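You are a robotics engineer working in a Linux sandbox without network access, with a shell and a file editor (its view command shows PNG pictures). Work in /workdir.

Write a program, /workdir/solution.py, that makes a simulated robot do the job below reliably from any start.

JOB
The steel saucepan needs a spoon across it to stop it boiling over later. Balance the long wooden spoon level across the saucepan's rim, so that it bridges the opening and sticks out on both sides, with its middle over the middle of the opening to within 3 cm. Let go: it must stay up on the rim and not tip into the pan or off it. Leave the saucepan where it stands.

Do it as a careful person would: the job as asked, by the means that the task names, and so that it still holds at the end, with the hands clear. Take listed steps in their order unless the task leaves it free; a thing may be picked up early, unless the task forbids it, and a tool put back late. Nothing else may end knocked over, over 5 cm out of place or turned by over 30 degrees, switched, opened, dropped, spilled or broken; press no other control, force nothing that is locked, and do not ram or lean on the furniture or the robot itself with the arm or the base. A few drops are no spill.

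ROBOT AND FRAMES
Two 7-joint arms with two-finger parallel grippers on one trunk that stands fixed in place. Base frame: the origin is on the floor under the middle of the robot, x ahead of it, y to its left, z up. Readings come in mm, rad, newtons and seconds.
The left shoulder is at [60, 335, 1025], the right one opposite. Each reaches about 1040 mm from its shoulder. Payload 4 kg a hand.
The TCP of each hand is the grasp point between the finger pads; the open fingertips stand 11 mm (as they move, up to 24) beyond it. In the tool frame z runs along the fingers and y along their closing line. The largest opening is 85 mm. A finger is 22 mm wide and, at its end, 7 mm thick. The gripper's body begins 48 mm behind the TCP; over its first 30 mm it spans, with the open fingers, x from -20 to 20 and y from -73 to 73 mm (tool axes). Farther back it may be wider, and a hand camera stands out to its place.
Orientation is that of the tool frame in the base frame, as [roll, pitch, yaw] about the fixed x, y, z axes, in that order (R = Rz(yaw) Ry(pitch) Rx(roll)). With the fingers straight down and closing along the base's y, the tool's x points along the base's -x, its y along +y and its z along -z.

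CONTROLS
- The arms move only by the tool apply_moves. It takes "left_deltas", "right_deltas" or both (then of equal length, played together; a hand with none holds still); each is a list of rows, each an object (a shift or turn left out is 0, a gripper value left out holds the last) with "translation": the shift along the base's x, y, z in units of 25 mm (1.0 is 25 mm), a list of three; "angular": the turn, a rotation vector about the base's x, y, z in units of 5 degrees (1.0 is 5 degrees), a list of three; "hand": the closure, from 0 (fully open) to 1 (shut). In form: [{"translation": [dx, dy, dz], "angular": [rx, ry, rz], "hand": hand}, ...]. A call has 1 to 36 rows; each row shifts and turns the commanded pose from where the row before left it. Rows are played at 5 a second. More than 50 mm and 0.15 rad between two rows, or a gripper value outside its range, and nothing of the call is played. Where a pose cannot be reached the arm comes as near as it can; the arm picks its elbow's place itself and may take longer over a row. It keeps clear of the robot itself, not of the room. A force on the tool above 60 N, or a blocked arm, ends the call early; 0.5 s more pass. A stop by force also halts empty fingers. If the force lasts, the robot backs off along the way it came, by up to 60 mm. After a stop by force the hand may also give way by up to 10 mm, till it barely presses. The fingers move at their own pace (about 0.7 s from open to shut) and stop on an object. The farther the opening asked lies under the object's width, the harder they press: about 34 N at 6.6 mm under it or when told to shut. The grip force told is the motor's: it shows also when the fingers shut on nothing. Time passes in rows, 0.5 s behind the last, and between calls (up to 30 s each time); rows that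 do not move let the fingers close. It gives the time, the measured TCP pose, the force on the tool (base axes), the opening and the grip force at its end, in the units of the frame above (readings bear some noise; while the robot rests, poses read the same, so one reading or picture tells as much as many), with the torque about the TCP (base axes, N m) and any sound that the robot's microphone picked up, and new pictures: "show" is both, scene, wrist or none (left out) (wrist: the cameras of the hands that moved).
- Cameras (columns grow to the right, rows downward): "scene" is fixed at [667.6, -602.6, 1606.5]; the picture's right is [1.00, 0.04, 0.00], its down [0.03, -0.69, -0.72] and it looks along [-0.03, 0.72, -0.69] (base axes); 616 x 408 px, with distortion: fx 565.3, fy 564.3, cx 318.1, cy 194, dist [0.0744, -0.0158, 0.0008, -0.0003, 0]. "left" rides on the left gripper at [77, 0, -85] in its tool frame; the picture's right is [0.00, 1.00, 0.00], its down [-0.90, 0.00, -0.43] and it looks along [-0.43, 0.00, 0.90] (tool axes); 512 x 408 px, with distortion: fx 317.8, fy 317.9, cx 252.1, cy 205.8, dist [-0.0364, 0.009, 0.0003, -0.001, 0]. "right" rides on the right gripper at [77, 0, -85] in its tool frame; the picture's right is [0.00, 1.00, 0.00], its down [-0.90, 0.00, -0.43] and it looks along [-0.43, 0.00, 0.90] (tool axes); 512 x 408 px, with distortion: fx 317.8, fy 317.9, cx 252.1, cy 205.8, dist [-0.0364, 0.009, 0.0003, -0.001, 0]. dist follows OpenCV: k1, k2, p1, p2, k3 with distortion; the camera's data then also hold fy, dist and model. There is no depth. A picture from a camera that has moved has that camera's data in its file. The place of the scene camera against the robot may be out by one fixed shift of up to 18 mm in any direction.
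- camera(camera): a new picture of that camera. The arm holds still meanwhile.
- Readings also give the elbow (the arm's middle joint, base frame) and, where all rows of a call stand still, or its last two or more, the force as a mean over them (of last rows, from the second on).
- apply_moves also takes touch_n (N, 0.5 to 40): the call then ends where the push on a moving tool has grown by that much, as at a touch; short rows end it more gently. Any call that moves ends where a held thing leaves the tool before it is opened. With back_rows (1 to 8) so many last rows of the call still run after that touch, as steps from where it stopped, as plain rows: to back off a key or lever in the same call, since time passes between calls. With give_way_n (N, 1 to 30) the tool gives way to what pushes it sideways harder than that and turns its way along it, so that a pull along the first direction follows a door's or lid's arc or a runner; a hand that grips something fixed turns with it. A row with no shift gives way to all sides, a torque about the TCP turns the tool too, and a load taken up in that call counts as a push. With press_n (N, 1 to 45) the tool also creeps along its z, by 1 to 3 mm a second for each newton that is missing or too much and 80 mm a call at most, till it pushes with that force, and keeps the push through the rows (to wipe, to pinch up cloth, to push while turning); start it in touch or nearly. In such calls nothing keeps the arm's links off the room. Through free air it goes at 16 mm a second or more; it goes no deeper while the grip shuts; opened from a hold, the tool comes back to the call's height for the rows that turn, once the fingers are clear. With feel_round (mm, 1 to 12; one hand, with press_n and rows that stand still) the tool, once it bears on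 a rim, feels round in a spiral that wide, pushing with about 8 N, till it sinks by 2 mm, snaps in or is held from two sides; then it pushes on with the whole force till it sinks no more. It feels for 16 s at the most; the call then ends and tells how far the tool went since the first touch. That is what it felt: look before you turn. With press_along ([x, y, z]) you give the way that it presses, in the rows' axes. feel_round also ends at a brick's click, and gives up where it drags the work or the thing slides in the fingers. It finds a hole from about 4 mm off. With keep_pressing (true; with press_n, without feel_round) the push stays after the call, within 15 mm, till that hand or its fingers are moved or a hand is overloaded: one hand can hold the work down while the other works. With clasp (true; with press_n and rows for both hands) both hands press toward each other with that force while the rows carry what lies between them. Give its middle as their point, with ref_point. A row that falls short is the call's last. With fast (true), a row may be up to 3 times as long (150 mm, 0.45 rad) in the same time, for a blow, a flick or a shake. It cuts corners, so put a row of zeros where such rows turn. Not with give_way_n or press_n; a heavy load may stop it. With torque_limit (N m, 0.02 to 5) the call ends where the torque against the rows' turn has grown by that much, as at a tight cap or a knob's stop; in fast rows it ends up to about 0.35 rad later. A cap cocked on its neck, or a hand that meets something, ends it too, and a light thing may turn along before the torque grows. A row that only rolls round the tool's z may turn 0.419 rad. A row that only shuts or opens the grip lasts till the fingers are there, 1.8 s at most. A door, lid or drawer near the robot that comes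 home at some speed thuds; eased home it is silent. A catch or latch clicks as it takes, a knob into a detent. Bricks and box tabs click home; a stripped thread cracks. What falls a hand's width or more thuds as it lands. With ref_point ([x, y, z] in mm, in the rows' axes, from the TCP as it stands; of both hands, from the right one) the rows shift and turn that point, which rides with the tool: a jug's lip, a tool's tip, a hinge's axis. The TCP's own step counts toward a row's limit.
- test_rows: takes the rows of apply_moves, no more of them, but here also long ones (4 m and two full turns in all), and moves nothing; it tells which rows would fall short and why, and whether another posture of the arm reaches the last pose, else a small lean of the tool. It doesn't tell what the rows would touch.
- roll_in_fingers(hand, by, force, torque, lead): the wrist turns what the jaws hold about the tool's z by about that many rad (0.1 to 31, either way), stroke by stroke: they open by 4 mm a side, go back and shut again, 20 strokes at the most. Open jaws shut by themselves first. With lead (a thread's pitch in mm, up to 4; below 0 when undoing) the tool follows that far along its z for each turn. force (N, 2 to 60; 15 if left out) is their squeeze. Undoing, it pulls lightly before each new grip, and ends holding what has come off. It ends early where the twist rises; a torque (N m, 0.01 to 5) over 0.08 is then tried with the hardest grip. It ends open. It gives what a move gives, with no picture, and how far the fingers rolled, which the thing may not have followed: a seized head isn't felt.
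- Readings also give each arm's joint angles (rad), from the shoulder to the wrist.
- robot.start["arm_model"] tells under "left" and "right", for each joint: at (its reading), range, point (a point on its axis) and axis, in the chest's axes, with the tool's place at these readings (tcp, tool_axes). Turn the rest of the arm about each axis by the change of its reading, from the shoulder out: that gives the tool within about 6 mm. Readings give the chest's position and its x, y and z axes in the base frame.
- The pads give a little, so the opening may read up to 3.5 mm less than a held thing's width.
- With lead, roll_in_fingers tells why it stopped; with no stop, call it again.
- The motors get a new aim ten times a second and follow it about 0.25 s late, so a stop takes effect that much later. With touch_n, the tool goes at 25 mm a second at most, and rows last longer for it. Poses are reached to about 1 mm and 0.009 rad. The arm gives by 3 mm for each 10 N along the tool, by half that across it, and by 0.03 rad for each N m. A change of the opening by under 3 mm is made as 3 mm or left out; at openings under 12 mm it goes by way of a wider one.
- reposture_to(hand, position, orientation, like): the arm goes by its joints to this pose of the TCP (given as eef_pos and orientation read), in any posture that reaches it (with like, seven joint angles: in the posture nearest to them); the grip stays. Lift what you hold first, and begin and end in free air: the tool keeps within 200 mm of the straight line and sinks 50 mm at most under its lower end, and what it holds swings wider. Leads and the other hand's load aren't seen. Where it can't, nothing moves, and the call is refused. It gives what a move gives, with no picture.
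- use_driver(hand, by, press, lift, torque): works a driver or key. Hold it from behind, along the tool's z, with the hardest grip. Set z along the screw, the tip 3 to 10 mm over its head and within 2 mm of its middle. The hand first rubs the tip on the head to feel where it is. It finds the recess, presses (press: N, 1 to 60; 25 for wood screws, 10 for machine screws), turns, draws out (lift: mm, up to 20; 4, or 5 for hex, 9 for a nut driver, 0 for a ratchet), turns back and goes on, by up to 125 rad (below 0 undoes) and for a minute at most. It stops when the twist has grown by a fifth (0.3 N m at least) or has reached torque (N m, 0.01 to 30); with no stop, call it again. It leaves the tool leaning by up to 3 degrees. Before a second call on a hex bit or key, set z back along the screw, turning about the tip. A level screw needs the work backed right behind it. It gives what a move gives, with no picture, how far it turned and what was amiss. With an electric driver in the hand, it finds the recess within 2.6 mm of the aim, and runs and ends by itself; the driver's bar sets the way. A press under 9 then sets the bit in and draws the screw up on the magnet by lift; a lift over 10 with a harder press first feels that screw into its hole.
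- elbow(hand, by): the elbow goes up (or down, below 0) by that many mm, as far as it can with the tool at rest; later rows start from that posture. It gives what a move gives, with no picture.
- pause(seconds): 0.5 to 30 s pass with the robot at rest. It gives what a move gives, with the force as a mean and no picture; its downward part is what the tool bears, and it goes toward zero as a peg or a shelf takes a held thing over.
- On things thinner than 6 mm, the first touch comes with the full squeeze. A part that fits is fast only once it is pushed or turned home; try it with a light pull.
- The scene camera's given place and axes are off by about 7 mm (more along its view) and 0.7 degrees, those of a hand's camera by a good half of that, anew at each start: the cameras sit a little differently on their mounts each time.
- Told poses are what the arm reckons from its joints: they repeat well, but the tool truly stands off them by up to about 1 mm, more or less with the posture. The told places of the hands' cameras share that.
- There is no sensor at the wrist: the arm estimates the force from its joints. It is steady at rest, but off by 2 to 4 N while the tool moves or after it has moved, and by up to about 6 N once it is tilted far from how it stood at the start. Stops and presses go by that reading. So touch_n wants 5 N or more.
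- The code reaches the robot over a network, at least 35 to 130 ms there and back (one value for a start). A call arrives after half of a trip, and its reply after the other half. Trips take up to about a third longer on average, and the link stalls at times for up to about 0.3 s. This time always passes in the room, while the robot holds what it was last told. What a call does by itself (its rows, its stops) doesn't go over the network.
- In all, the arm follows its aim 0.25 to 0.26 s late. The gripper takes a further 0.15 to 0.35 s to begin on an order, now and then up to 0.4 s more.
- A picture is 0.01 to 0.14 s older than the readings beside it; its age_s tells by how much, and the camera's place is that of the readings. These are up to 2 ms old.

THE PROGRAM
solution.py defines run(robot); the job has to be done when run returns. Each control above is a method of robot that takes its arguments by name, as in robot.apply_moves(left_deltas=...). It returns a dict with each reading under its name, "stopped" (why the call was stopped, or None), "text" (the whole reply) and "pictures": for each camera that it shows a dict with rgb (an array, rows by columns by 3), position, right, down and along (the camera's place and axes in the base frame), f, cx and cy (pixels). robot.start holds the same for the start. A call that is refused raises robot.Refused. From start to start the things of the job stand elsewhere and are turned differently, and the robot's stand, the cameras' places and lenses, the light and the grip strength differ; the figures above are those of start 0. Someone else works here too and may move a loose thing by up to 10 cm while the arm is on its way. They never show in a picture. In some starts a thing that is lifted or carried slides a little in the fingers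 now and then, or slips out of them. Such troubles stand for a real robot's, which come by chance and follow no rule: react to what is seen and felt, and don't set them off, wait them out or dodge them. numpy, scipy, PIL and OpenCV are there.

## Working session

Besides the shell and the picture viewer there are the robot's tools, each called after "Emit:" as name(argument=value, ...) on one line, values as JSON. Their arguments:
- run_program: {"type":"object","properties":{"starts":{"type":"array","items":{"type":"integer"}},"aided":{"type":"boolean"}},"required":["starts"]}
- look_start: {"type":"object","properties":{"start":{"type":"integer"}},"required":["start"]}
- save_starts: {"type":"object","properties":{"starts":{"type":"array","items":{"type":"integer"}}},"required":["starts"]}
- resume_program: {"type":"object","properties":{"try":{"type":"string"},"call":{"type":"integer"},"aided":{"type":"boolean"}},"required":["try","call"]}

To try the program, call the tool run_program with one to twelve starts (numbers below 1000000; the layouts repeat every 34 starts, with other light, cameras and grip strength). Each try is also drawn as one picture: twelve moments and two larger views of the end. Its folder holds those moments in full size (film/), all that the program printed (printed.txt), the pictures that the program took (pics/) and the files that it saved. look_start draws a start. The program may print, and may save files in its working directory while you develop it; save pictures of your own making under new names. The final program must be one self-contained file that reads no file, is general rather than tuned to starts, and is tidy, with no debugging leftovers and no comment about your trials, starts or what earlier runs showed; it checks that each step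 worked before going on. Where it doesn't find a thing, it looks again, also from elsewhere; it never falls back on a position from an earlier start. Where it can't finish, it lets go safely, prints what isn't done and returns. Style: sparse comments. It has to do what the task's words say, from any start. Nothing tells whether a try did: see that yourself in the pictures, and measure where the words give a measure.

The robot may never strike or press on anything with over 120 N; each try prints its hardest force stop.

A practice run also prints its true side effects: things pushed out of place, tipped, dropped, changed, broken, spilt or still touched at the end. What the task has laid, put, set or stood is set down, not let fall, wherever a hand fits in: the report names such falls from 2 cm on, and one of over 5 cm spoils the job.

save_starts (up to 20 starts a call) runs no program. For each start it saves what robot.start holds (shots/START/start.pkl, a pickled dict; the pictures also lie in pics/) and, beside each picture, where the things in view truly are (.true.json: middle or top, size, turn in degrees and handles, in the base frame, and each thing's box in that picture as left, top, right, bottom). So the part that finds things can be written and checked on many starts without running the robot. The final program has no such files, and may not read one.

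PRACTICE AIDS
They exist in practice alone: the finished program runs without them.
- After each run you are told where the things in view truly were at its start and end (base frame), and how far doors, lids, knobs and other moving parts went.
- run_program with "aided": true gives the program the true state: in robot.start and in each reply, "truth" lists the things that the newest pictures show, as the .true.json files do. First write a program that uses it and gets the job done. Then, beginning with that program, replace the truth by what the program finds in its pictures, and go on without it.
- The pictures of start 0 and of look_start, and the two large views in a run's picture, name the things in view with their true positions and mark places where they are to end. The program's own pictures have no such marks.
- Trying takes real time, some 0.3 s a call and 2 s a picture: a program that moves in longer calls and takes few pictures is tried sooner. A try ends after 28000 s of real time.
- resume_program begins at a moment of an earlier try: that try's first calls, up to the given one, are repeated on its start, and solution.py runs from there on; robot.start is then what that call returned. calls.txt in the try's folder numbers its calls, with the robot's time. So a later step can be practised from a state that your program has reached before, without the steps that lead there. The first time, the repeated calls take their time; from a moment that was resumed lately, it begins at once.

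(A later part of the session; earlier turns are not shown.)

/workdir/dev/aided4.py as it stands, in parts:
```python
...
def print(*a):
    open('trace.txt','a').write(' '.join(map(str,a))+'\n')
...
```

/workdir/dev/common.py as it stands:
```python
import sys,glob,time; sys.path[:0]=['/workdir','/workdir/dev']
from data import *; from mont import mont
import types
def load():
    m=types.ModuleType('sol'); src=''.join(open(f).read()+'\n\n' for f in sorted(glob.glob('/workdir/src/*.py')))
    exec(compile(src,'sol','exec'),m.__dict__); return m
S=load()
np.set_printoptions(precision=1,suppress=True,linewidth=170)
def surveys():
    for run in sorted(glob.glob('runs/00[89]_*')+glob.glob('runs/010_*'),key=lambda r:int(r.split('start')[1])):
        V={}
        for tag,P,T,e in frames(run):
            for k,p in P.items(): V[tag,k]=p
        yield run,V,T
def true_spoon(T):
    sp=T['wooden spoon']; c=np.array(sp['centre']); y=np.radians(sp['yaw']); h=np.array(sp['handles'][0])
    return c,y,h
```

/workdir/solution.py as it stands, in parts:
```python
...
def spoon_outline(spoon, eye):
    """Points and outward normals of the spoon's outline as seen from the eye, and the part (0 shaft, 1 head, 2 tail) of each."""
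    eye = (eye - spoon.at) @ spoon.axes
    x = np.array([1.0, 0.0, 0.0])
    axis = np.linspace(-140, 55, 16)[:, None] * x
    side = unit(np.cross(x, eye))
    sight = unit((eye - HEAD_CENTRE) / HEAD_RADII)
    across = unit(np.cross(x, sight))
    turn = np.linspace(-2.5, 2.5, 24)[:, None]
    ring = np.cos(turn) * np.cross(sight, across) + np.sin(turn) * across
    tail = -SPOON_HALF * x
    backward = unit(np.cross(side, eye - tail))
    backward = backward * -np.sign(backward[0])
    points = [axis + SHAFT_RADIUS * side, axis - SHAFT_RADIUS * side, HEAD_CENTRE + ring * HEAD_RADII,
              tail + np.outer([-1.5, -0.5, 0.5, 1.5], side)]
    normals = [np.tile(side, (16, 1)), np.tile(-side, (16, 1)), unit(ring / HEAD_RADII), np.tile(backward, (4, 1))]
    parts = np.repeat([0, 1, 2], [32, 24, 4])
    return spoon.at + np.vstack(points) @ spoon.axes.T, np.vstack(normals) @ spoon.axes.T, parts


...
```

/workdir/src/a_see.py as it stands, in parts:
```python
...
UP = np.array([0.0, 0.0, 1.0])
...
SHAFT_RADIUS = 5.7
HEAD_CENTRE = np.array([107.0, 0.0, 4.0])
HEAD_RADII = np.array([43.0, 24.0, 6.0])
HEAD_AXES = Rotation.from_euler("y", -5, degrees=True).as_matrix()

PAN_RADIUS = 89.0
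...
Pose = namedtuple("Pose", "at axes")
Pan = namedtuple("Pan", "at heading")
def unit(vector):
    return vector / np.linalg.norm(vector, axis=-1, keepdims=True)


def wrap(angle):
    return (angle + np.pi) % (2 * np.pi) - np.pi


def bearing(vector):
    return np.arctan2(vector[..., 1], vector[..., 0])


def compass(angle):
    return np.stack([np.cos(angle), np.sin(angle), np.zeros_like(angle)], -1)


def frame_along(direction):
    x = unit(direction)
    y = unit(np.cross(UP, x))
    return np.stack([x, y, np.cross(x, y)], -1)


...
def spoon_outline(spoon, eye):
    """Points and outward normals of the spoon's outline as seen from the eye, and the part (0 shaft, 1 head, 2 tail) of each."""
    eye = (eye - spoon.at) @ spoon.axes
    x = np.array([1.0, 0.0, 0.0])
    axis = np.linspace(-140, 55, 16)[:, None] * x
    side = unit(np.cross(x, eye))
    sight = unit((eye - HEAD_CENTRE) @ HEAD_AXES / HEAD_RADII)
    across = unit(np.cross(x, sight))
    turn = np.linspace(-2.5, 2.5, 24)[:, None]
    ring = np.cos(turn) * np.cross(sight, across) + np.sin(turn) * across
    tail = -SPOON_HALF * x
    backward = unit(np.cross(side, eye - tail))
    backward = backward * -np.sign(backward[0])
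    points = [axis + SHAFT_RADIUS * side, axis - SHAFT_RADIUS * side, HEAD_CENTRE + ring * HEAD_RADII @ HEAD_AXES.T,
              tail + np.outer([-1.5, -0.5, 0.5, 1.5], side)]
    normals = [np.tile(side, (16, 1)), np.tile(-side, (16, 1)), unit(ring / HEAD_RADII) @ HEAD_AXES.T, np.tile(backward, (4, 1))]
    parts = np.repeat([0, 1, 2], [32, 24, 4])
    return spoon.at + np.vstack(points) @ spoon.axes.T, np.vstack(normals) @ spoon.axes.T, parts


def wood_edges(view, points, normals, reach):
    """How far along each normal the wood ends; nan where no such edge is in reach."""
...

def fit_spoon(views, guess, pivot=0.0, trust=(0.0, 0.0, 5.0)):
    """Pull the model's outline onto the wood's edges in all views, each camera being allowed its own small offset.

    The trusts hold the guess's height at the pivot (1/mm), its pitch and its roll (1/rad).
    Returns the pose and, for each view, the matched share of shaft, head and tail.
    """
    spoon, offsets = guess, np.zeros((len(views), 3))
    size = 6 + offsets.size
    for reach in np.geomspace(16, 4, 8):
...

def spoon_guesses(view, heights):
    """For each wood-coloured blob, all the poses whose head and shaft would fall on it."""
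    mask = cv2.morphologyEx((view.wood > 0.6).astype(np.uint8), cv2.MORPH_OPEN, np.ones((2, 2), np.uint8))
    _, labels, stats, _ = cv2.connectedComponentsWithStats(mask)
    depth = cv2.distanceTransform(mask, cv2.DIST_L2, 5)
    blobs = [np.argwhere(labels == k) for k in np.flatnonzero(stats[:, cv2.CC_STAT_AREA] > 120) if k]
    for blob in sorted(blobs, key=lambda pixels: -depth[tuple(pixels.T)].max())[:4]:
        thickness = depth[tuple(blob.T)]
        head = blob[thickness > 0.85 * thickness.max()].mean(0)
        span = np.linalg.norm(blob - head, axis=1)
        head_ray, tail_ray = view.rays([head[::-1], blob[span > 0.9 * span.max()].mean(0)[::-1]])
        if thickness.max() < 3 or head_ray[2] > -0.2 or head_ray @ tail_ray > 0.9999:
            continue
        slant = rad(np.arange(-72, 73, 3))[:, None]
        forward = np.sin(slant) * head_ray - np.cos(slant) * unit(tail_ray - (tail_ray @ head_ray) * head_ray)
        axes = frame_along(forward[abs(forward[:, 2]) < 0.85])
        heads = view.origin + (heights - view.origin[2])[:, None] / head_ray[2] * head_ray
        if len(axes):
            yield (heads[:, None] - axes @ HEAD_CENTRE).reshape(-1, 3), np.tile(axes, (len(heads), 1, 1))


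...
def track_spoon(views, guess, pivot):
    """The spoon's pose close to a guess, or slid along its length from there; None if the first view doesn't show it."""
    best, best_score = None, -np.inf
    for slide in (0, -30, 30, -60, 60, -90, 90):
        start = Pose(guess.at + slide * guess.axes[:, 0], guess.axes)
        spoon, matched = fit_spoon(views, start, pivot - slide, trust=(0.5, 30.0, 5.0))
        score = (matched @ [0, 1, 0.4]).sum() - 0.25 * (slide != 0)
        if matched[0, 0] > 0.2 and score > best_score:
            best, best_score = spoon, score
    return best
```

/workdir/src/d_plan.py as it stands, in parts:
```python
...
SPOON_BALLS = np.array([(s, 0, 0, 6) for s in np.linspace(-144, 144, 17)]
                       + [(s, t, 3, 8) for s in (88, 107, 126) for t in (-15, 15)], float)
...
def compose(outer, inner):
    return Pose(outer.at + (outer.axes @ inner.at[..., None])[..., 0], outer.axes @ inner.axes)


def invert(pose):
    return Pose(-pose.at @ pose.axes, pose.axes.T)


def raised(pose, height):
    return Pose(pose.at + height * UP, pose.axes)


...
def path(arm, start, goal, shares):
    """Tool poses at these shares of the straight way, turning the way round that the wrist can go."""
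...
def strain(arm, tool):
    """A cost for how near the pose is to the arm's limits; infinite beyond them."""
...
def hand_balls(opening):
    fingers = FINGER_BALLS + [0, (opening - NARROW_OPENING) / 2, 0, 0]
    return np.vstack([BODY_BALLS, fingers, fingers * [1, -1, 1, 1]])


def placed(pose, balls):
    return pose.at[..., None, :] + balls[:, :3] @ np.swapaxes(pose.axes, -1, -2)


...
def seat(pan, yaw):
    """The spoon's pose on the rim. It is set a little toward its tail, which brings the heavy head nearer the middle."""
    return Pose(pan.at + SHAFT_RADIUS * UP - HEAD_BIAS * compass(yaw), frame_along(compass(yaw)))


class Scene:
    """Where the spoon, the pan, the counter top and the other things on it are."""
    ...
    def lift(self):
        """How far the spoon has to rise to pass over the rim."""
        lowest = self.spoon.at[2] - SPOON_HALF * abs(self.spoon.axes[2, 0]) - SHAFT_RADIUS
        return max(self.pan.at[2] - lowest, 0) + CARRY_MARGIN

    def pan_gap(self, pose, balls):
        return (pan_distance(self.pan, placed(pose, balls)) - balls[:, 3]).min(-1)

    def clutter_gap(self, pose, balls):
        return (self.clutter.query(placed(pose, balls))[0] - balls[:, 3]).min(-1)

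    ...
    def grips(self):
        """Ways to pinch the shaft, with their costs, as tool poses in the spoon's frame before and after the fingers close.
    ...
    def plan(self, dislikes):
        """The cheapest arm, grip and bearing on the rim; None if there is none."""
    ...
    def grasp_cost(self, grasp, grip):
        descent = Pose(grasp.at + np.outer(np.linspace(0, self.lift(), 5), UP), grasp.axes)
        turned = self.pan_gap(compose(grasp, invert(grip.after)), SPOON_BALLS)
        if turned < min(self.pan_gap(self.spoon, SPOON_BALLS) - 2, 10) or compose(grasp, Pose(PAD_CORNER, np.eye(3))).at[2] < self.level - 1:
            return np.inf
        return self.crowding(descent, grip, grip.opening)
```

View /workdir/mine/roll.png

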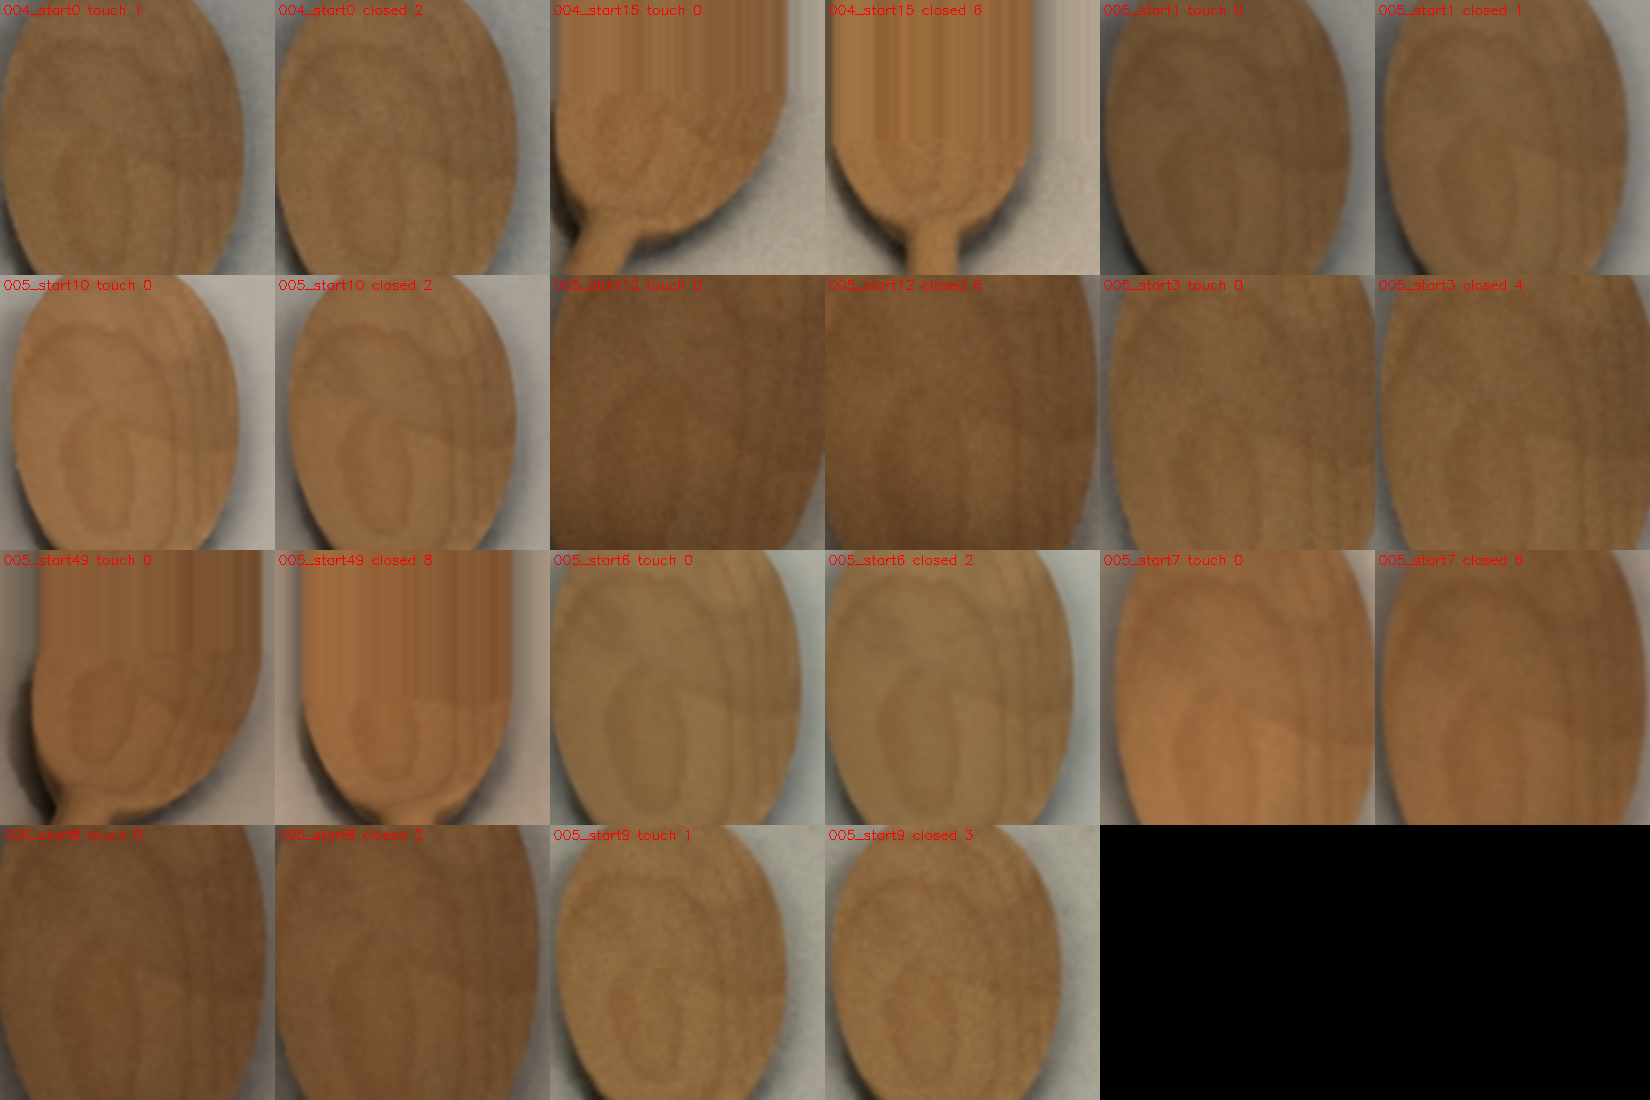

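```bash
cd /workdir; python - <<'E'
s=open('src/a_see.py').read()
s=s.replace('''HEAD_CENTRE = np.array([107.0, 0.0, 4.0])
HEAD_RADII = np.array([43.0, 24.0, 6.0])
HEAD_AXES = Rotation.from_euler("y", -5, degrees=True).as_matrix()
''','''HEAD_CENTRE = np.array([107.5, 0.0, 1.5])
HEAD_RADII = np.array([42.0, 24.0, 8.0])
''')
s=s.replace("(eye - HEAD_CENTRE) @ HEAD_AXES / HEAD_RADII","(eye - HEAD_CENTRE) / HEAD_RADII").replace("ring * HEAD_RADII @ HEAD_AXES.T","ring * HEAD_RADII").replace("unit(ring / HEAD_RADII) @ HEAD_AXES.T","unit(ring / HEAD_RADII)")
a=s.index("def fit_spoon"); b=s.index("def spoon_guesses")
s=s[:a]+'''def fit_spoon(views, guess, pivot=0.0, trust=(0.0, 0.0)):
    """Pull the model's outline onto the wood's edges in all views, each camera being allowed its own small offset.

    The trusts hold the guess's height at the pivot (1/mm) and its pitch (1/rad); its roll is kept.
    Returns the pose and, for each view, the matched share of shaft, head and tail.
    """
    spoon, offsets = guess, np.zeros((len(views), 3))
    for reach in np.geomspace(16, 4, 8):
        hinges = np.stack([UP, unit(np.cross(spoon.axes[:, 0], UP))], 1)
        matrix, wanted, matched = [], [], []
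        for k, view in enumerate(views):
            points, normals, parts = spoon_outline(spoon, view.origin - offsets[k])
            miss, pixel = wood_edges(view, points + offsets[k], normals, reach)
            matched.append([np.mean(abs(miss[parts == part]) < 1.5 + pixel) for part in range(3)])
            weight = np.nan_to_num(1 / np.sqrt(1 + (3 * miss / reach) ** 2)) / (0.6 + pixel)
            stiffness = 1 / (view.slack * (2 + 0.005 * np.linalg.norm(spoon.at - view.origin)))
            rows = np.zeros((len(points) + 3, 5 + offsets.size))
            rows[:-3, :5] = np.c_[normals, np.cross(points - spoon.at, normals) @ hinges] * weight[:, None]
            rows[:, 5 + 3 * k:8 + 3 * k] = np.vstack([normals * weight[:, None], stiffness * np.eye(3)])
            matrix.append(rows)
            wanted.append(np.r_[np.nan_to_num(miss) * weight, -stiffness * offsets[k]])
        pitch = guess.axes[2, 0] - spoon.axes[2, 0]
        priors = np.array([(0, 0, 1, 0, pivot), (0, 0, 0, 0, 1)]) * np.c_[list(trust)]
        damping = np.diag([0.05, 0.05, 0.05, 5, 5])
        matrix.append(np.pad(np.vstack([priors, damping]), ((0, 0), (0, offsets.size))))
        wanted.append(np.r_[np.array([guess.at[2] - spoon.at[2] + pivot * pitch, pitch]) * trust, np.zeros(5)])
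        step = np.linalg.lstsq(np.vstack(matrix), np.concatenate(wanted), rcond=None)[0]
        spoon = Pose(spoon.at + step[:3], Rotation.from_rotvec(hinges @ step[3:5]).as_matrix() @ spoon.axes)
        offsets += step[5:].reshape(-1, 3)
    return spoon, np.array(matched)


'''+s[b:]
s=s.replace("trust=(0.5, 30.0, 5.0)","trust=(0.5, 30.0)")
open('src/a_see.py','w').write(s)
E
cat dev/t_spoon.py dev/t_plan.py; python dev/t_spoon.py 2>&1 | tail -8; cut -c1-230 runs/011_start12/trace.txt | sed -n 12,80p
```

```text
from common import *
E=[]
for run,V,T in surveys():
    views=[S.View(k,V[t,k]) for t,k in (('A','left'),('A','right'),('B','left'),('B','right'),('A','scene'))]
    t0=time.time(); sp=S.find_spoon(views,np.arange(780,1150,8.)); dt=time.time()-t0
    c,y,h=true_spoon(T)
    if sp is None: print(run,'NONE'); continue
    _,m=S.fit_spoon(views,sp,reach=12)
    e=np.r_[sp.at[:2]-c[:2],sp.at[2]-h[2],np.degrees(S.wrap(S.bearing(sp.axes[:,0])-y)),np.degrees(sp.axes[2,0])]; E.append(e)
    print(run,e,round(dt,1),m.ravel())
E=np.array(E); print(E.mean(0),E.std(0),abs(E).max(0))
from common import *
import pickle
D=[]
for run,V,T in surveys():
    views=[S.View(k,V[t,k]) for t,k in (('A','left'),('A','right'),('B','left'),('B','right'),('A','scene'))]
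    sp=S.find_spoon(views,np.arange(780,1150,8.)); level=sp.at[2]-6; pan=S.find_pan(views,level)
    cl=np.vstack([S.find_clutter(S.View(k,V['B',k]),S.View(k,V['C',k]),level) for k in ('left','right')])
    D.append((run,tuple(sp),tuple(pan),level,cl))
    sc=S.Scene(sp,pan,level,cl); t0=time.time(); p=sc.plan({'left':0,'right':0}); dt=time.time()-t0
    if p is None: print(run,'NONE'); continue
    g=S.compose(sc.spoon,p.grip.before); o=S.compose(S.seat(pan,p.yaw),p.grip.after); B=S.hand_balls(p.grip.opening)
    way=S.path(p.arm,S.raised(g,sc.lift()),S.raised(o,12),np.linspace(0,1,7))
    y=np.degrees(S.bearing(p.grip.before.axes[:,0])); lean=np.degrees(np.arcsin(p.grip.before.axes[2,0]))
    print(run[-7:],f'{dt:.1f}s cost {p.cost:.1f} {p.arm} s {p.grip.along} face {y:.0f} lean {lean:.0f} yaw {np.degrees(S.wrap(p.yaw)):.0f} span {S.joint_angles(p.arm,S.raised(g,105))[1]:.0f} {S.joint_angles(p.arm,o)[1]:.0f} pangap {sc.pan_gap(g,B):.0f} clut {sc.clutter_gap(way,B).min():.0f} {sc.clutter_gap(S.compose(way,S.invert(p.grip.after)),S.SPOON_BALLS).min():.0f}',S.joint_angles(p.arm,g)[0],S.joint_angles(p.arm,o)[0])
pickle.dump(D,open('dev/scenes.pkl','wb'))
Traceback (most recent call last):
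  File "/workdir/dev/t_spoon.py", line 8, in <module>
    _,m=S.fit_spoon(views,sp,reach=12)
        ~~~~~~~~~~~^^^^^^^^^^^^^^^^^^^
TypeError: fit_spoon() got an unexpected keyword argument 'reach'
11 None survey cam scene spoon [750.0, 75.0, 922.0] yaw -45.0 tilt 0 [914.0, 930.0] h [[708.0, 117.0, 920.0]]
      find_spoon [752.8  79.2 920.7] yaw -44.8 pitch -0.7
      find_pan [ 802.6  226.1 1007.5] 134
12 24.4 scan left [525.6, 340.5, 1277.8] w 85.1 F [0.9, -1.8, -0.1] j [-0.1, -0.1, 0.2, 1.6, -0.5, 1.0, 0.3]  
13 None scan cam left spoon [750.0, 75.0, 922.0] yaw -45.0 tilt 0 [914.0, 930.0] h [[708.0, 117.0, 920.0]]
14 25.9 scan right [525.7, -43.2, 1327.4] w 85.1 F [-0.4, -0.2, 1.1] j [0.7, 0.1, -0.0, 1.2, 0.3, 1.1, -0.9]  
15 None scan cam right spoon [750.0, 75.0, 922.0] yaw -45.0 tilt 0 [914.0, 930.0] h [[708.0, 117.0, 920.0]]
      plan cost 13.6 left s -115 face 0 lean 45 yaw -12
16 28.2  right [495.0, -224.3, 1363.1] w 85.1 F [-1.3, 1.9, 0.2] j [0.5, -0.2, 0.5, 1.4, -0.5, 1.2, -0.2]  
17 30.6 pick/move left [665.6, 166.9, 1058.4] w 35.7 F [0.0, -2.5, 0.7] j [-0.0, 0.4, -0.1, 1.6, -0.8, 0.7, 1.3]  
18 None pick/sight_spoon cam left spoon [750.0, 75.0, 922.0] yaw -45.0 tilt 0 [914.0, 930.0] h [[708.0, 117.0, 920.0]]
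      track_spoon [751.3  76.2 923.1] yaw -44.6 pitch 1.0
19 31.9 pick/move left [662.8, 162.5, 984.7] w 35.7 F [-0.2, -3.0, -0.6] j [-0.1, 0.5, -0.2, 1.7, -1.0, 0.5, 1.5]  
20 None pick/sight_spoon cam left spoon [750.0, 75.0, 922.0] yaw -45.0 tilt 0 [914.0, 930.0] h [[708.0, 117.0, 920.0]]
      track_spoon [750.1  76.5 923. ] yaw -44.8 pitch 1.0
21 32.9 pick/move left [661.5, 164.1, 952.8] w 35.7 F [0.5, -2.4, 0.2] j [-0.1, 0.6, -0.2, 1.8, -1.1, 0.4, 1.7]  
22 35.6 pick/feel_down left [662.1, 164.5, 938.4] w 35.7 F [0.4, -2.4, 1.8] j [-0.2, 0.6, -0.3, 1.8, -1.1, 0.4, 1.7] stopped in row 10 (left hand): the force on the tool changed by as much as was a 
23 36.9 pick/feel_down left [662.0, 164.4, 938.4] w 35.7 F [-0.2, -2.9, 2.1] j [-0.2, 0.6, -0.3, 1.8, -1.1, 0.4, 1.7] stopped in row 4 (left hand): the force on the tool changed by as much as was as 
24 None pick/sight_spoon cam left spoon [750.0, 75.0, 922.0] yaw -45.0 tilt 0 [914.0, 930.0] h [[708.0, 117.0, 920.0]]
      track_spoon [750.   76.6 920.7] yaw -44.7 pitch 0.0
25 41.8 pick/fingers left [662.3, 164.2, 939.1] w 12.5 F [0.8, -2.6, 3.5] j [-0.2, 0.6, -0.3, 1.8, -1.1, 0.4, 1.7]  
26 42.9 place/carry/move left [662.0, 164.3, 959.8] w 12.5 F [0.3, -1.4, -0.3] j [-0.1, 0.5, -0.2, 1.8, -1.1, 0.4, 1.6]  
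27 44.3 place/carry/move left [662.2, 164.4, 1042.8] w 12.5 F [0.2, -1.9, 0.1] j [-0.0, 0.4, -0.1, 1.6, -0.8, 0.6, 1.3]  
28 46.1 place/carry/move left [675.5, 253.0, 1043.5] w 12.5 F [0.1, -1.9, 0.4] j [0.3, 0.3, 0.3, 1.8, -0.7, 0.3, 0.7]  
29 None place/sight_both cam left spoon [797.0, 226.0, 1022.0] yaw -12.0 tilt 3 [1009.0, 1036.0] h [[739.0, 239.0, 1023.0]]
30 None place/sight_both cam right spoon [797.0, 226.0, 1022.0] yaw -12.0 tilt 3 [1009.0, 1036.0] h [[739.0, 239.0, 1023.0]]
31 None place/sight_both cam scene spoon [797.0, 226.0, 1022.0] yaw -12.0 tilt 3 [1009.0, 1036.0] h [[739.0, 239.0, 1023.0]]
      find_pan [ 801.   223.8 1006.5] 134
      track_spoon [ 798.1  228.3 1020.5] yaw -12.1 pitch -2.2
32 47.8 place/move left [671.8, 249.9, 1041.9] w 12.5 F [1.3, -2.5, 0.1] j [0.2, 0.3, 0.1, 1.9, -0.7, 0.2, 0.8]  
33 50.2 place/feel_down left [671.9, 249.3, 1030.3] w 12.5 F [0.0, -2.5, -0.1] j [0.1, 0.3, 0.1, 1.9, -0.8, 0.2, 0.8] stopped in row 9 (left hand): the force on the tool changed by as much as was as 
34 51.8 place/feel_down left [671.7, 249.8, 1027.1] w 12.5 F [-0.2, -2.0, 1.4] j [0.1, 0.3, 0.0, 1.9, -0.8, 0.1, 0.9] stopped in row 5 (left hand): the force on the tool changed by as much as was as 
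35 53.4 place/feel_down left [672.3, 249.5, 1024.8] w 12.5 F [-1.9, -2.6, 5.4] j [0.1, 0.3, 0.0, 1.9, -0.8, 0.1, 0.9]  
36 None place/sight_both cam left spoon [792.0, 224.0, 1030.0] yaw -12.0 tilt 12 [991.0, 1069.0] h [[735.0, 236.0, 1017.0]]
37 None place/sight_both cam right spoon [792.0, 224.0, 1030.0] yaw -12.0 tilt 12 [991.0, 1069.0] h [[735.0, 236.0, 1017.0]]
38 None place/sight_both cam scene spoon [792.0, 224.0, 1031.0] yaw -12.0 tilt 13 [991.0, 1071.0] h [[735.0, 236.0, 1017.0]]
      find_pan [ 802.   225.  1006.5] 136
      track_spoon [ 794.   226.7 1026.6] yaw -11.1 pitch 9.9
39 55.2 place/move left [672.0, 249.5, 1031.5] w 12.5 F [-0.6, -2.2, -0.5] j [0.2, 0.3, 0.1, 1.9, -0.7, 0.2, 0.8]  
40 56.0 place/move left [671.9, 249.5, 1037.0] w 12.5 F [0.0, -2.5, -0.3] j [0.2, 0.3, 0.1, 1.9, -0.7, 0.2, 0.8]  
41 57.0 place/move left [676.7, 251.4, 1043.5] w 12.5 F [-0.2, -1.6, -0.7] j [0.3, 0.4, 0.4, 1.7, -0.5, 0.5, 0.5]  
42 59.5 place/feel_down left [676.9, 250.1, 1030.3] w 12.5 F [-0.1, -0.6, 1.5] j [0.3, 0.4, 0.3, 1.7, -0.5, 0.5, 0.5] stopped in row 10 (left hand): the force on the tool changed by as much as was a 
43 60.8 place/feel_down left [676.6, 250.6, 1029.9] w 12.5 F [0.0, -2.3, 1.2] j [0.3, 0.4, 0.3, 1.7, -0.5, 0.5, 0.5] stopped in row 4 (left hand): the force on the tool changed by as much as was as 
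44 None place/sight_both cam left spoon [795.0, 223.0, 1021.0] yaw -13.0 tilt 7 [999.0, 1044.0] h [[737.0, 236.0, 1015.0]]
45 None place/sight_both cam right spoon [795.0, 223.0, 1021.0] yaw -13.0 tilt 7 [999.0, 1044.0] h [[737.0, 236.0, 1015.0]]
46 None place/sight_both cam scene spoon [795.0, 223.0, 1021.0] yaw -13.0 tilt 7 [999.0, 1044.0] h [[737.0, 236.0, 1015.0]]
      find_pan [ 802.1  225.3 1006.5] 134
      track_spoon [ 795.9  225.7 1018.5] yaw -12.4 pitch 3.9
47 63.9 place/fingers left [676.7, 250.4, 1029.8] w 33.4 F [0.6, -2.4, 0.3] j [0.3, 0.4, 0.3, 1.7, -0.5, 0.5, 0.5]  
48 65.0  left [676.2, 250.4, 1070.1] w 33.4 F [-0.5, -1.1, 1.1] j [0.4, 0.3, 0.4, 1.6, -0.4, 0.6, 0.5]  
49 67.6 survey left [497.9, 418.0, 1304.7] w 84.7 F [0.5, -2.8, -1.1] j [-0.0, 0.1, 0.6, 1.1, -0.6, 1.6, 0.4]  
50 69.8 survey right [497.2, 34.1, 1304.5] w 85.1 F [-1.5, 0.2, 1.2] j [0.8, 0.2, 0.0, 0.9, 0.2, 1.4, -0.8]  
51 None survey cam left spoon [796.0, 222.0, 1014.0] yaw -13.0 tilt 1 [1005.0, 1023.0] h [[738.0, 236.0, 1013.0]]
52 None survey cam right spoon [796.0, 222.0, 1014.0] yaw -13.0 tilt 1 [1005.0, 1023.0] h [[738.0, 236.0, 1013.0]]
53 71.1 survey right [525.9, 34.1, 1302.2] w 85.1 F [-0.9, 0.1, 0.6] j [0.9, 0.2, 0.1, 1.2, 0.4, 1.1, -1.1]  
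54 72.2 survey left [525.6, 418.5, 1302.3] w 84.7 F [-0.3, -3.1, 0.5] j [0.0, -0.1, 0.6, 1.4, -0.6, 1.2, 0.5]  
55 None survey cam left spoon [796.0, 222.0, 1014.0] yaw -13.0 tilt 1 [1005.0, 1023.0] h [[738.0, 236.0, 1013.0]]
56 None survey cam right spoon [796.0, 222.0, 1014.0] yaw -13.0 tilt 1 [1005.0, 1023.0] h [[738.0, 236.0, 1013.0]]
57 None survey cam scene spoon [796.0, 222.0, 1014.0] yaw -13.0 tilt 1 [1005.0, 1023.0] h [[738.0, 236.0, 1013.0]]
      find_spoon [ 798.5  225.9 1013.7] yaw -12.6 pitch -0.7
      find_pan [ 803.2  226.3 1006.5] 136
```

```bash
cd /workdir; time python dev/t_plan.py
```

```text
start34 0.4s cost 3.5 left s 20 face 0 lean 45 yaw -66 span 648 676 pangap 136 clut 166 123 [ 0.   0.8 -0.   1.2 -0.8  1.2  1.9] [ 0.5  0.9 -0.   0.8 -0.6  0.9  0.9]
start35 0.4s cost 3.5 left s 0 face 0 lean 35 yaw -66 span 602 676 pangap 30 clut 171 125 [ 0.4  0.7 -0.   1.4 -0.7  0.9  1.6] [ 0.5  0.8 -0.   0.8 -0.4  1.   0.8]
start36 0.4s cost 4.7 left s 0 face 0 lean 52 yaw -54 span 585 684 pangap 213 clut 115 132 [ 0.2  0.8 -0.   1.4 -1.1  1.   2. ] [ 0.8  1.  -0.   0.8 -0.3  0.5  0.3]
start37 0.5s cost 3.2 right s 20 face 0 lean 35 yaw -66 span 617 674 pangap 32 clut 170 101 [ 0.6  0.7  0.   1.3  0.5  1.5 -2.3] [ 0.4  0.8  0.   0.8  0.6  1.5 -1.6]
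start38 0.4s cost 3.8 left s 20 face 0 lean 52 yaw -36 span 499 672 pangap 240 clut 117 122 [-0.1  0.6  0.   1.8 -1.   1.2  2.4] [ 0.5  0.9 -0.   0.8 -0.2  0.5  0.3]
start39 0.3s cost 6.8 right s 20 face 180 lean 35 yaw -120 span 669 672 pangap 27 clut 105 55 [-0.4  0.9 -0.   1.1 -0.6  1.5  2.1] [-0.2  0.8 -0.   0.8 -0.6  1.3  1.4]
start40 0.6s cost 2.8 left s 0 face 0 lean 35 yaw -72 span 532 674 pangap 181 clut 167 125 [ 0.2  0.5 -0.   1.7 -0.8  0.9  1.9] [ 0.6  0.8 -0.   0.8 -0.4  1.   0.8]
start41 0.4s cost 3.4 right s 20 face 0 lean 35 yaw -60 span 614 676 pangap 37 clut 167 87 [ 0.5  0.7  0.   1.4  0.5  1.4 -2.3] [ 0.4  0.8  0.   0.8  0.6  1.4 -1.5]
start42 0.5s cost 4.7 right s 20 face 0 lean 35 yaw -24 span 645 648 pangap 93 clut 151 59 [ 0.7  0.8  0.   1.2  0.5  1.6 -2.4] [ 0.3  0.7  0.   1.   0.5  1.  -0.9]
start43 0.4s cost 3.2 left s 0 face 0 lean 45 yaw -60 span 610 666 pangap 204 clut 167 50 [ 0.2  0.8 -0.   1.4 -0.9  1.1  1.9] [ 0.7  0.8 -0.   0.9 -0.3  0.7  0.5]
start44 0.5s cost 4.0 left s 0 face 0 lean 45 yaw -66 span 564 679 pangap 142 clut 167 206 [ 0.2  0.7 -0.   1.6 -1.   1.   2. ] [ 0.5  0.9 -0.   0.8 -0.6  0.9  0.9]
start45 0.5s cost 4.1 left s 0 face 0 lean 45 yaw -66 span 564 679 pangap 152 clut 146 58 [ 0.2  0.7 -0.   1.6 -1.   1.   2. ] [ 0.6  0.9 -0.   0.8 -0.5  0.8  0.8]
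start46 0.3s cost 13.5 left s -115 face 0 lean 45 yaw -12 span 507 459 pangap 24 clut 299 73 [ 0.   0.6 -0.   1.8 -1.3  0.5  1.9] [ 0.1  0.3 -0.   1.8 -0.4  0.2  0.5]
start47 0.3s cost 1.5 left s 0 face 0 lean 35 yaw -60 span 535 678 pangap 211 clut 178 137 [ 0.1  0.5 -0.   1.7 -0.8  1.   1.9] [ 0.6  0.8 -0.   0.8 -0.3  0.9  0.5]
start48 0.3s cost 4.0 left s 0 face 0 lean 52 yaw -48 span 557 667 pangap 213 clut 157 107 [ 0.1  0.7 -0.   1.6 -1.1  1.1  2.2] [ 0.6  0.9 -0.   0.9 -0.4  0.5  0.5]
start49 0.2s cost 15.7 left s -20 face 24 lean 52 yaw -54 span 689 682 pangap 184 clut 201 124 [ 0.1  1.  -0.   0.9 -1.   1.   1.6] [ 0.6  0.9 -0.   0.8 -0.5  0.6  0.7]
start50 0.4s cost 5.5 right s 20 face 180 lean 35 yaw -120 span 590 666 pangap 82 clut 172 109 [ 0.1  0.6  0.   1.5 -0.7  1.1  1.8] [-0.2  0.8 -0.   0.9 -0.6  1.3  1.4]
start51 0.4s cost 3.8 left s 0 face 0 lean 45 yaw -48 span 585 667 pangap 215 clut 134 47 [ 0.2  0.7 -0.   1.5 -1.   1.   1.9] [ 0.9  0.8 -0.   0.9  0.1  0.6 -0.1]
start52 0.5s cost 4.4 left s 0 face 0 lean 45 yaw -54 span 576 673 pangap 127 clut 171 125 [ 0.3  0.7 -0.   1.5 -1.   1.   1.9] [ 0.6  0.9 -0.   0.8 -0.4  0.7  0.6]
start53 0.4s cost 2.9 left s 40 face 0 lean 35 yaw -48 span 549 677 pangap 149 clut 107 147 [ 0.2  0.6 -0.   1.7 -0.8  1.   1.9] [ 0.6  0.8 -0.   0.8 -0.2  0.9  0.3]
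start54 0.4s cost 3.2 right s 20 face 0 lean 35 yaw -66 span 579 664 pangap 26 clut 202 99 [ 0.4  0.6  0.   1.5  0.6  1.3 -2.2] [ 0.3  0.8  0.   0.9  0.6  1.4 -1.6]
start55 0.4s cost 1.2 left s 0 face 0 lean 45 yaw -90 span 528 675 pangap 209 clut 137 48 [ 0.3  0.6 -0.   1.7 -1.1  0.9  2. ] [ 0.8  0.9 -0.   0.8 -0.7  1.   1.1]
start56 0.3s cost 15.6 left s -20 face 24 lean 52 yaw -42 span 669 682 pangap 190 clut 152 72 [ 0.1  1.  -0.   1.  -1.   0.9  1.6] [ 0.7  0.9 -0.   0.8 -0.   0.5  0. ]
start57 0.4s cost 3.5 left s 0 face 0 lean 45 yaw -66 span 657 673 pangap 236 clut 124 47 [ 0.1  0.9 -0.   1.1 -0.9  1.2  1.8] [ 0.7  0.9 -0.   0.8 -0.5  0.8  0.7]
start58 0.5s cost 2.8 left s 20 face 0 lean 35 yaw -66 span 585 672 pangap 129 clut 177 129 [ 0.2  0.6 -0.   1.5 -0.7  1.   1.7] [ 0.7  0.8 -0.   0.8 -0.3  1.   0.6]
start59 0.3s cost 5.3 left s 20 face 0 lean 52 yaw -48 span 648 675 pangap 57 clut 187 96 [ 0.2  0.9 -0.   1.1 -1.   1.1  1.9] [ 0.5  0.9 -0.   0.8 -0.5  0.6  0.7]
start60 0.5s cost 3.3 left s 20 face 0 lean 45 yaw -78 span 561 677 pangap 82 clut 137 133 [ 0.3  0.7 -0.   1.6 -1.   0.9  1.9] [ 0.5  0.9 -0.   0.8 -0.7  1.   1.1]
start61 0.3s cost 7.7 left s -40 face 0 lean 52 yaw -48 span 680 680 pangap 59 clut 193 88 [ 0.3  1.  -0.   1.  -1.   1.1  1.7] [ 0.6  0.9 -0.   0.8 -0.4  0.6  0.5]
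start62 0.6s cost 3.6 right s 40 face 0 lean 35 yaw -48 span 634 667 pangap 38 clut 217 151 [ 0.7  0.8  0.   1.3  0.5  1.5 -2.4] [ 0.5  0.8  0.   0.9  0.6  1.3 -1.4]
start63 0.4s cost 5.5 left s 0 face 0 lean 52 yaw -48 span 569 678 pangap 171 clut 107 108 [ 0.1  0.8 -0.   1.5 -1.1  1.1  2.1] [ 0.5  0.9 -0.   0.8 -0.5  0.6  0.7]
start64 0.5s cost 2.2 left s 20 face 0 lean 35 yaw -84 span 633 674 pangap 124 clut 126 103 [ 0.1  0.8 -0.   1.3 -0.7  1.1  1.8] [ 0.5  0.8 -0.   0.8 -0.5  1.2  1.1]
start65 0.4s cost 3.0 left s 20 face 0 lean 45 yaw -48 span 512 646 pangap 126 clut 139 141 [ 0.   0.6 -0.   1.8 -1.   1.   2.2] [ 0.7  0.8 -0.   1.  -0.2  0.6  0.3]
start66 0.4s cost 5.2 left s 0 face 0 lean 52 yaw -54 span 578 677 pangap 117 clut 185 104 [ 0.3  0.8 -0.   1.5 -1.2  0.9  2. ] [ 0.6  0.9 -0.   0.8 -0.5  0.6  0.7]
start67 0.4s cost 3.4 left s 20 face 0 lean 35 yaw -60 span 546 674 pangap 93 clut 133 159 [ 0.2  0.6 -0.   1.7 -0.8  0.9  1.8] [ 0.6  0.8 -0.   0.8 -0.3  1.   0.6]
real	1m14.612s
user	1m6.551s
sys	0m7.522s
```

```bash
cd /workdir; cat > dev/t_why.py <<'E'
from common import *
import pickle,itertools
D=pickle.load(open('dev/scenes.pkl','rb'))
run,sp,pan,level,cl=[d for d in D if d[0].endswith('start'+sys.argv[1])][0]
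sc=S.Scene(S.Pose(*sp),S.Pan(*pan),level,cl)
yaws=np.radians(np.arange(0,360,6.)); yaws=yaws[abs(np.sin(yaws-sc.pan.heading))>0.55]; seats=S.raised(S.seat(sc.pan,yaws),12)
rows=[]
for (cost,grip),arm in itertools.product(sc.grips(),S.SIDES):
    g=S.compose(sc.spoon,grip.before); r=max(S.strain(arm,g),S.strain(arm,S.raised(g,sc.lift())))
    if r==np.inf or cost>14: continue
    pl=S.strain(arm,S.compose(seats,grip.after)); turns=S.wrap(yaws-S.bearing(S.compose(g,S.invert(grip.after)).axes[:,0])); k=np.argmin(pl+2*abs(turns))
    d=S.Pose(g.at+np.outer(np.linspace(0,sc.lift(),5),S.UP),g.axes)
    rows.append((cost,arm,grip.along,np.degrees(S.bearing(grip.before.axes[:,0])),np.degrees(np.arcsin(grip.before.axes[2,0])),r,sc.grasp_cost(g,grip),sc.pan_gap(d,S.hand_balls(grip.opening)).min(),sc.clutter_gap(d,S.hand_balls(grip.opening)).min(),pl[k],np.degrees(yaws[k])))
for r in sorted(rows)[:45]: print(*(f'{x:7.1f}' if not isinstance(x,str) else x for x in r))
E
python dev/t_why.py 46
```

```text
    0.0 left    20.0     0.0    35.0     0.0     inf    -5.7   157.1     0.0   348.0
    0.2 left     0.0     0.0    35.0     0.0     inf   -12.9   176.1     0.0   348.0
    0.2 left    40.0     0.0    35.0     0.0     inf     4.8   138.3     0.0   348.0
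    0.5 left    20.0     0.0    25.0     5.9     inf     2.1   147.0     3.7   348.0
    0.5 left    20.0     0.0    45.0     0.0     inf   -11.1   159.7     0.0   348.0
    0.8 left     0.0     0.0    25.0     0.7     inf    -7.6   163.6     0.0   348.0
    0.8 left     0.0     0.0    45.0     0.0     inf   -15.0   178.8     0.0   348.0
    0.8 left    40.0     0.0    25.0    16.2     3.5    14.5   131.3    13.9   348.0
    0.8 left    40.0     0.0    45.0     0.0     inf    -2.8   140.9     0.0   348.0
    1.0 left   -20.0     0.0    35.0     0.0     inf   -15.0   195.4     0.0   348.0
    1.4 left    20.0     0.0    52.0     0.0     inf   -13.6   161.6     0.0     0.0
    1.5 left   -20.0     0.0    25.0     0.0     inf   -14.0   180.7     0.0   348.0
    1.5 left   -20.0     0.0    45.0     0.0     inf   -15.0   198.0     0.0   348.0
    1.7 left     0.0     0.0    52.0     0.0     inf   -15.0   180.7     0.0     6.0
    1.7 left    40.0     0.0    52.0     0.0     inf    -6.8   142.7     0.0     0.0
    2.2 left   -40.0     0.0    35.0     0.0     inf   -14.7   214.7     0.0   348.0
    2.4 left   -20.0     0.0    52.0     0.0     inf   -14.2   199.9     0.0     6.0
    2.8 left   -40.0     0.0    25.0     0.0     inf   -15.0   198.2     0.0   348.0
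    2.8 left   -40.0     0.0    45.0     0.0     inf   -11.2   217.4     0.0   348.0
    3.0 left   -20.0     0.0    15.0    19.4     inf    -8.6   156.6    16.6   348.0
    3.5 left   -55.0     0.0    35.0     0.0     inf   -10.9   229.3     0.0   348.0
    3.7 left   -40.0     0.0    52.0     0.0     inf    -8.1   219.3     0.0     6.0
    4.0 left   -55.0     0.0    25.0     0.0     inf   -14.8   211.0     0.0   348.0
    4.0 left   -55.0     0.0    45.0     0.0     inf    -5.4   232.0     0.0   348.0
    4.2 left   -40.0     0.0    15.0     8.0     inf   -12.4   173.9     5.2   348.0
    4.8 left    20.0   -12.0    35.0     0.0     inf    -8.3   152.3     0.0   348.0
    4.8 left    20.0    12.0    35.0     0.0     inf    -2.1   160.8     0.0   348.0
    5.0 left   -55.0     0.0    52.0     0.0     inf    -2.5   233.9     0.0     6.0
    5.0 left     0.0   -12.0    35.0     0.0     inf   -15.0   171.3     0.0   348.0
    5.0 left     0.0    12.0    35.0     0.0     inf    -6.9   180.0     0.0   348.0
    5.0 left    40.0   -12.0    35.0     0.9     inf     4.1   133.5     0.0   348.0
    5.0 left    40.0    12.0    35.0     0.0     inf     6.1   141.9     0.0   348.0
    5.3 left    20.0   -12.0    25.0    15.1     inf     3.7   149.9     3.7   348.0
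    5.3 left    20.0   -12.0    45.0     0.0     inf   -15.0   154.7     0.0   348.0
    5.3 left    20.0    12.0    25.0     2.3     inf     1.0   145.4     3.7   348.0
    5.3 left    20.0    12.0    45.0     0.0     inf    -2.9   163.6     0.0   348.0
    5.5 left   -55.0     0.0    15.0     2.8     inf   -12.4   186.9     0.9   348.0
    5.5 left     0.0   -12.0    25.0     5.4     inf    -8.4   166.2     0.0   348.0
    5.5 left     0.0   -12.0    45.0     0.0     inf   -12.0   173.8     0.0   348.0
    5.5 left     0.0    12.0    25.0     0.0     inf    -6.7   162.2     0.0   348.0
    5.5 left     0.0    12.0    45.0     0.0     inf    -4.9   182.7     0.0   348.0
    5.5 left    40.0   -12.0    45.0     0.0     inf    -6.6   135.8     0.0   348.0
    5.5 left    40.0    12.0    25.0     9.8     4.5    11.6   129.5    13.9   348.0
    5.5 left    40.0    12.0    45.0     0.0     inf     2.9   144.6     0.0   348.0
    5.8 left   -20.0   -12.0    35.0     0.0     inf   -13.1   190.6     0.0   348.0
```

View /workdir/runs/011_start12/film.png

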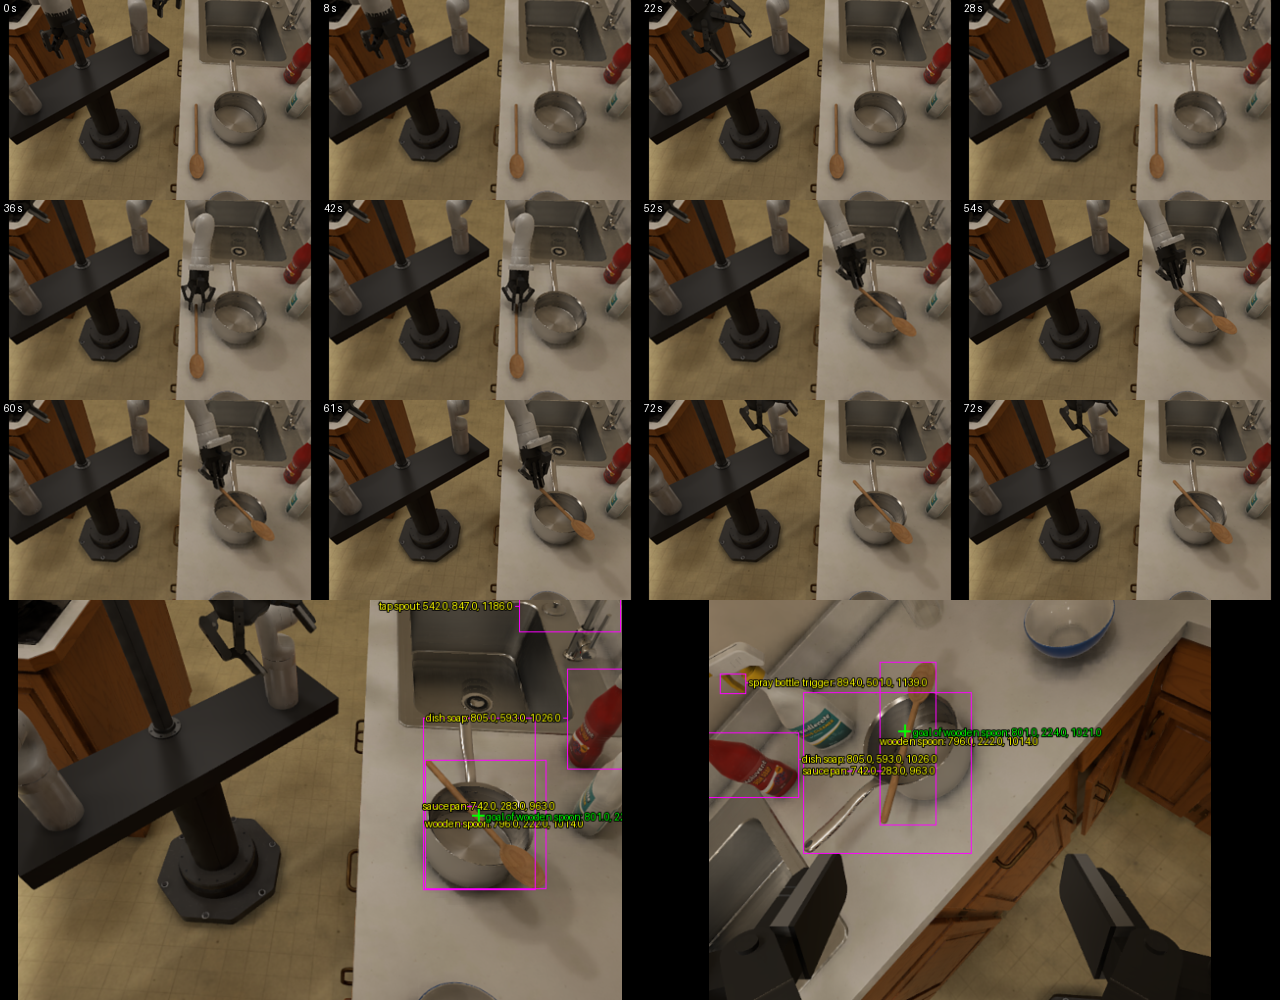

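```bash
cd /workdir; cat > dev/t_moves.py <<'E'
from common import *
import json
for run in sorted(glob.glob('runs/*')):
    if not os.path.exists(run+'/log.json'): continue
    L=json.load(open(run+'/log.json')); first={}; prev={}; cur={}
    for e in L:
        cur.update({k:v for k,v in e.items() if k.startswith(('left_','right_'))})
        for t in e.get('truth') or []:
            n=t['name']; c=np.array(t['centre'])
            if n in prev and np.linalg.norm(c-prev[n][0])>12 and min(cur['left_width'],cur['right_width'])>20 and (n!='wooden spoon' or (c[2]<925 and prev[n][0][2]<925 and not prev[n][2])):
                print(run,e['tag'],n,prev[n][0],'->',c,'d',np.linalg.norm(c-prev[n][0]).round(),'yaw',prev[n][1],t.get('yaw'))
            prev[n]=(c,t.get('yaw'),prev.get(n,(0,0,False))[2] or min(cur['left_width'],cur['right_width'])<20)
E
python dev/t_moves.py
cat > dev/t_sim.py <<'E'
from common import *
import pickle
D=pickle.load(open('dev/scenes.pkl','rb')); rng=np.random.default_rng(int(sys.argv[1])); out=[]
for run,sp,pan,level,cl in D:
    sp=S.Pose(*sp); pan=S.Pan(*pan); base=S.Scene(sp,pan,level,cl); k=0
    while k<int(sys.argv[2]):
        d=S.compass(rng.uniform(0,2*np.pi))*rng.uniform(40,100); y=S.bearing(sp.axes[:,0])+np.radians(rng.uniform(-10,10))
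        s2=S.Pose(sp.at+d,S.frame_along(S.compass(y))); P=S.placed(s2,S.SPOON_BALLS)
        if (np.hypot(*(P-pan.at)[:,:2].T)-S.SPOON_BALLS[:,3]).min()<S.PAN_RADIUS+3 or base.clutter_gap(s2,S.SPOON_BALLS)<15: continue
        k+=1; sc=S.Scene(s2,pan,level,cl); p=sc.plan({'left':0,'right':0})
        out.append((run,tuple(s2),None if p is None else (p.cost,p.arm,p.grip.along)))
        if p is None or p.cost>30: print(run[-7:],'from',sp.at[:2],'to',s2.at[:2],np.degrees(y).round(),'pan',pan.at[:2],np.degrees(pan.heading).round(),'wall',(np.hypot(*(P-pan.at)[:,:2].T)-S.SPOON_BALLS[:,3]).min().round()-89,out[-1][2])
print(sum(o[2] is None for o in out),len(out)); import collections; print(collections.Counter(o[2][2] for o in out if o[2]))
pickle.dump(out,open('dev/sim.pkl','wb'))
E
time python dev/t_sim.py 0 10
```

```text
runs/005_start2 near wooden spoon [592. -31. 923.] -> [614. -86. 922.] d 59.0 yaw -90.0 -89.0
runs/005_start7 hover1 wooden spoon [ 538. -224.  922.] -> [ 571. -187.  922.] d 50.0 yaw -90.0 -89.0
runs/006_start3 hover1 wooden spoon [ 525. -204.  922.] -> [ 579. -249.  922.] d 70.0 yaw -90.0 -85.0
runs/011_start5 pick/move wooden spoon [ 625. -360.  922.] -> [ 647. -308.  922.] d 56.0 yaw -90.0 -88.0
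runs/011_start5  wooden spoon [ 647. -307.  922.] -> [ 658. -281.  922.] d 28.0 yaw -88.0 -88.0
start39 from [ 626.2 -363.2] to [ 654.2 -306.4] -99.0 pan [ 759.7 -315.3] 0.0 wall 11.0 (np.float64(42.86220248530345), 'right', -130)
start46 from [750.3  76.1] to [808.6  51.5] -52.0 pan [801.1 224.9] 134.0 wall 6.0 (np.float64(33.349750871935896), 'left', 40)
start61 from [ 671.4 -176.9] to [ 705.2 -223.3] -94.0 pan [ 811.7 -236.2] 0.0 wall 12.0 (np.float64(41.61350061418618), 'right', -115)
0 340
Counter({20: 142, 0: 110, 40: 38, -20: 24, -40: 12, -55: 8, -115: 5, -130: 1})
real	2m14.245s
user	2m13.168s
sys	0m0.050s
```

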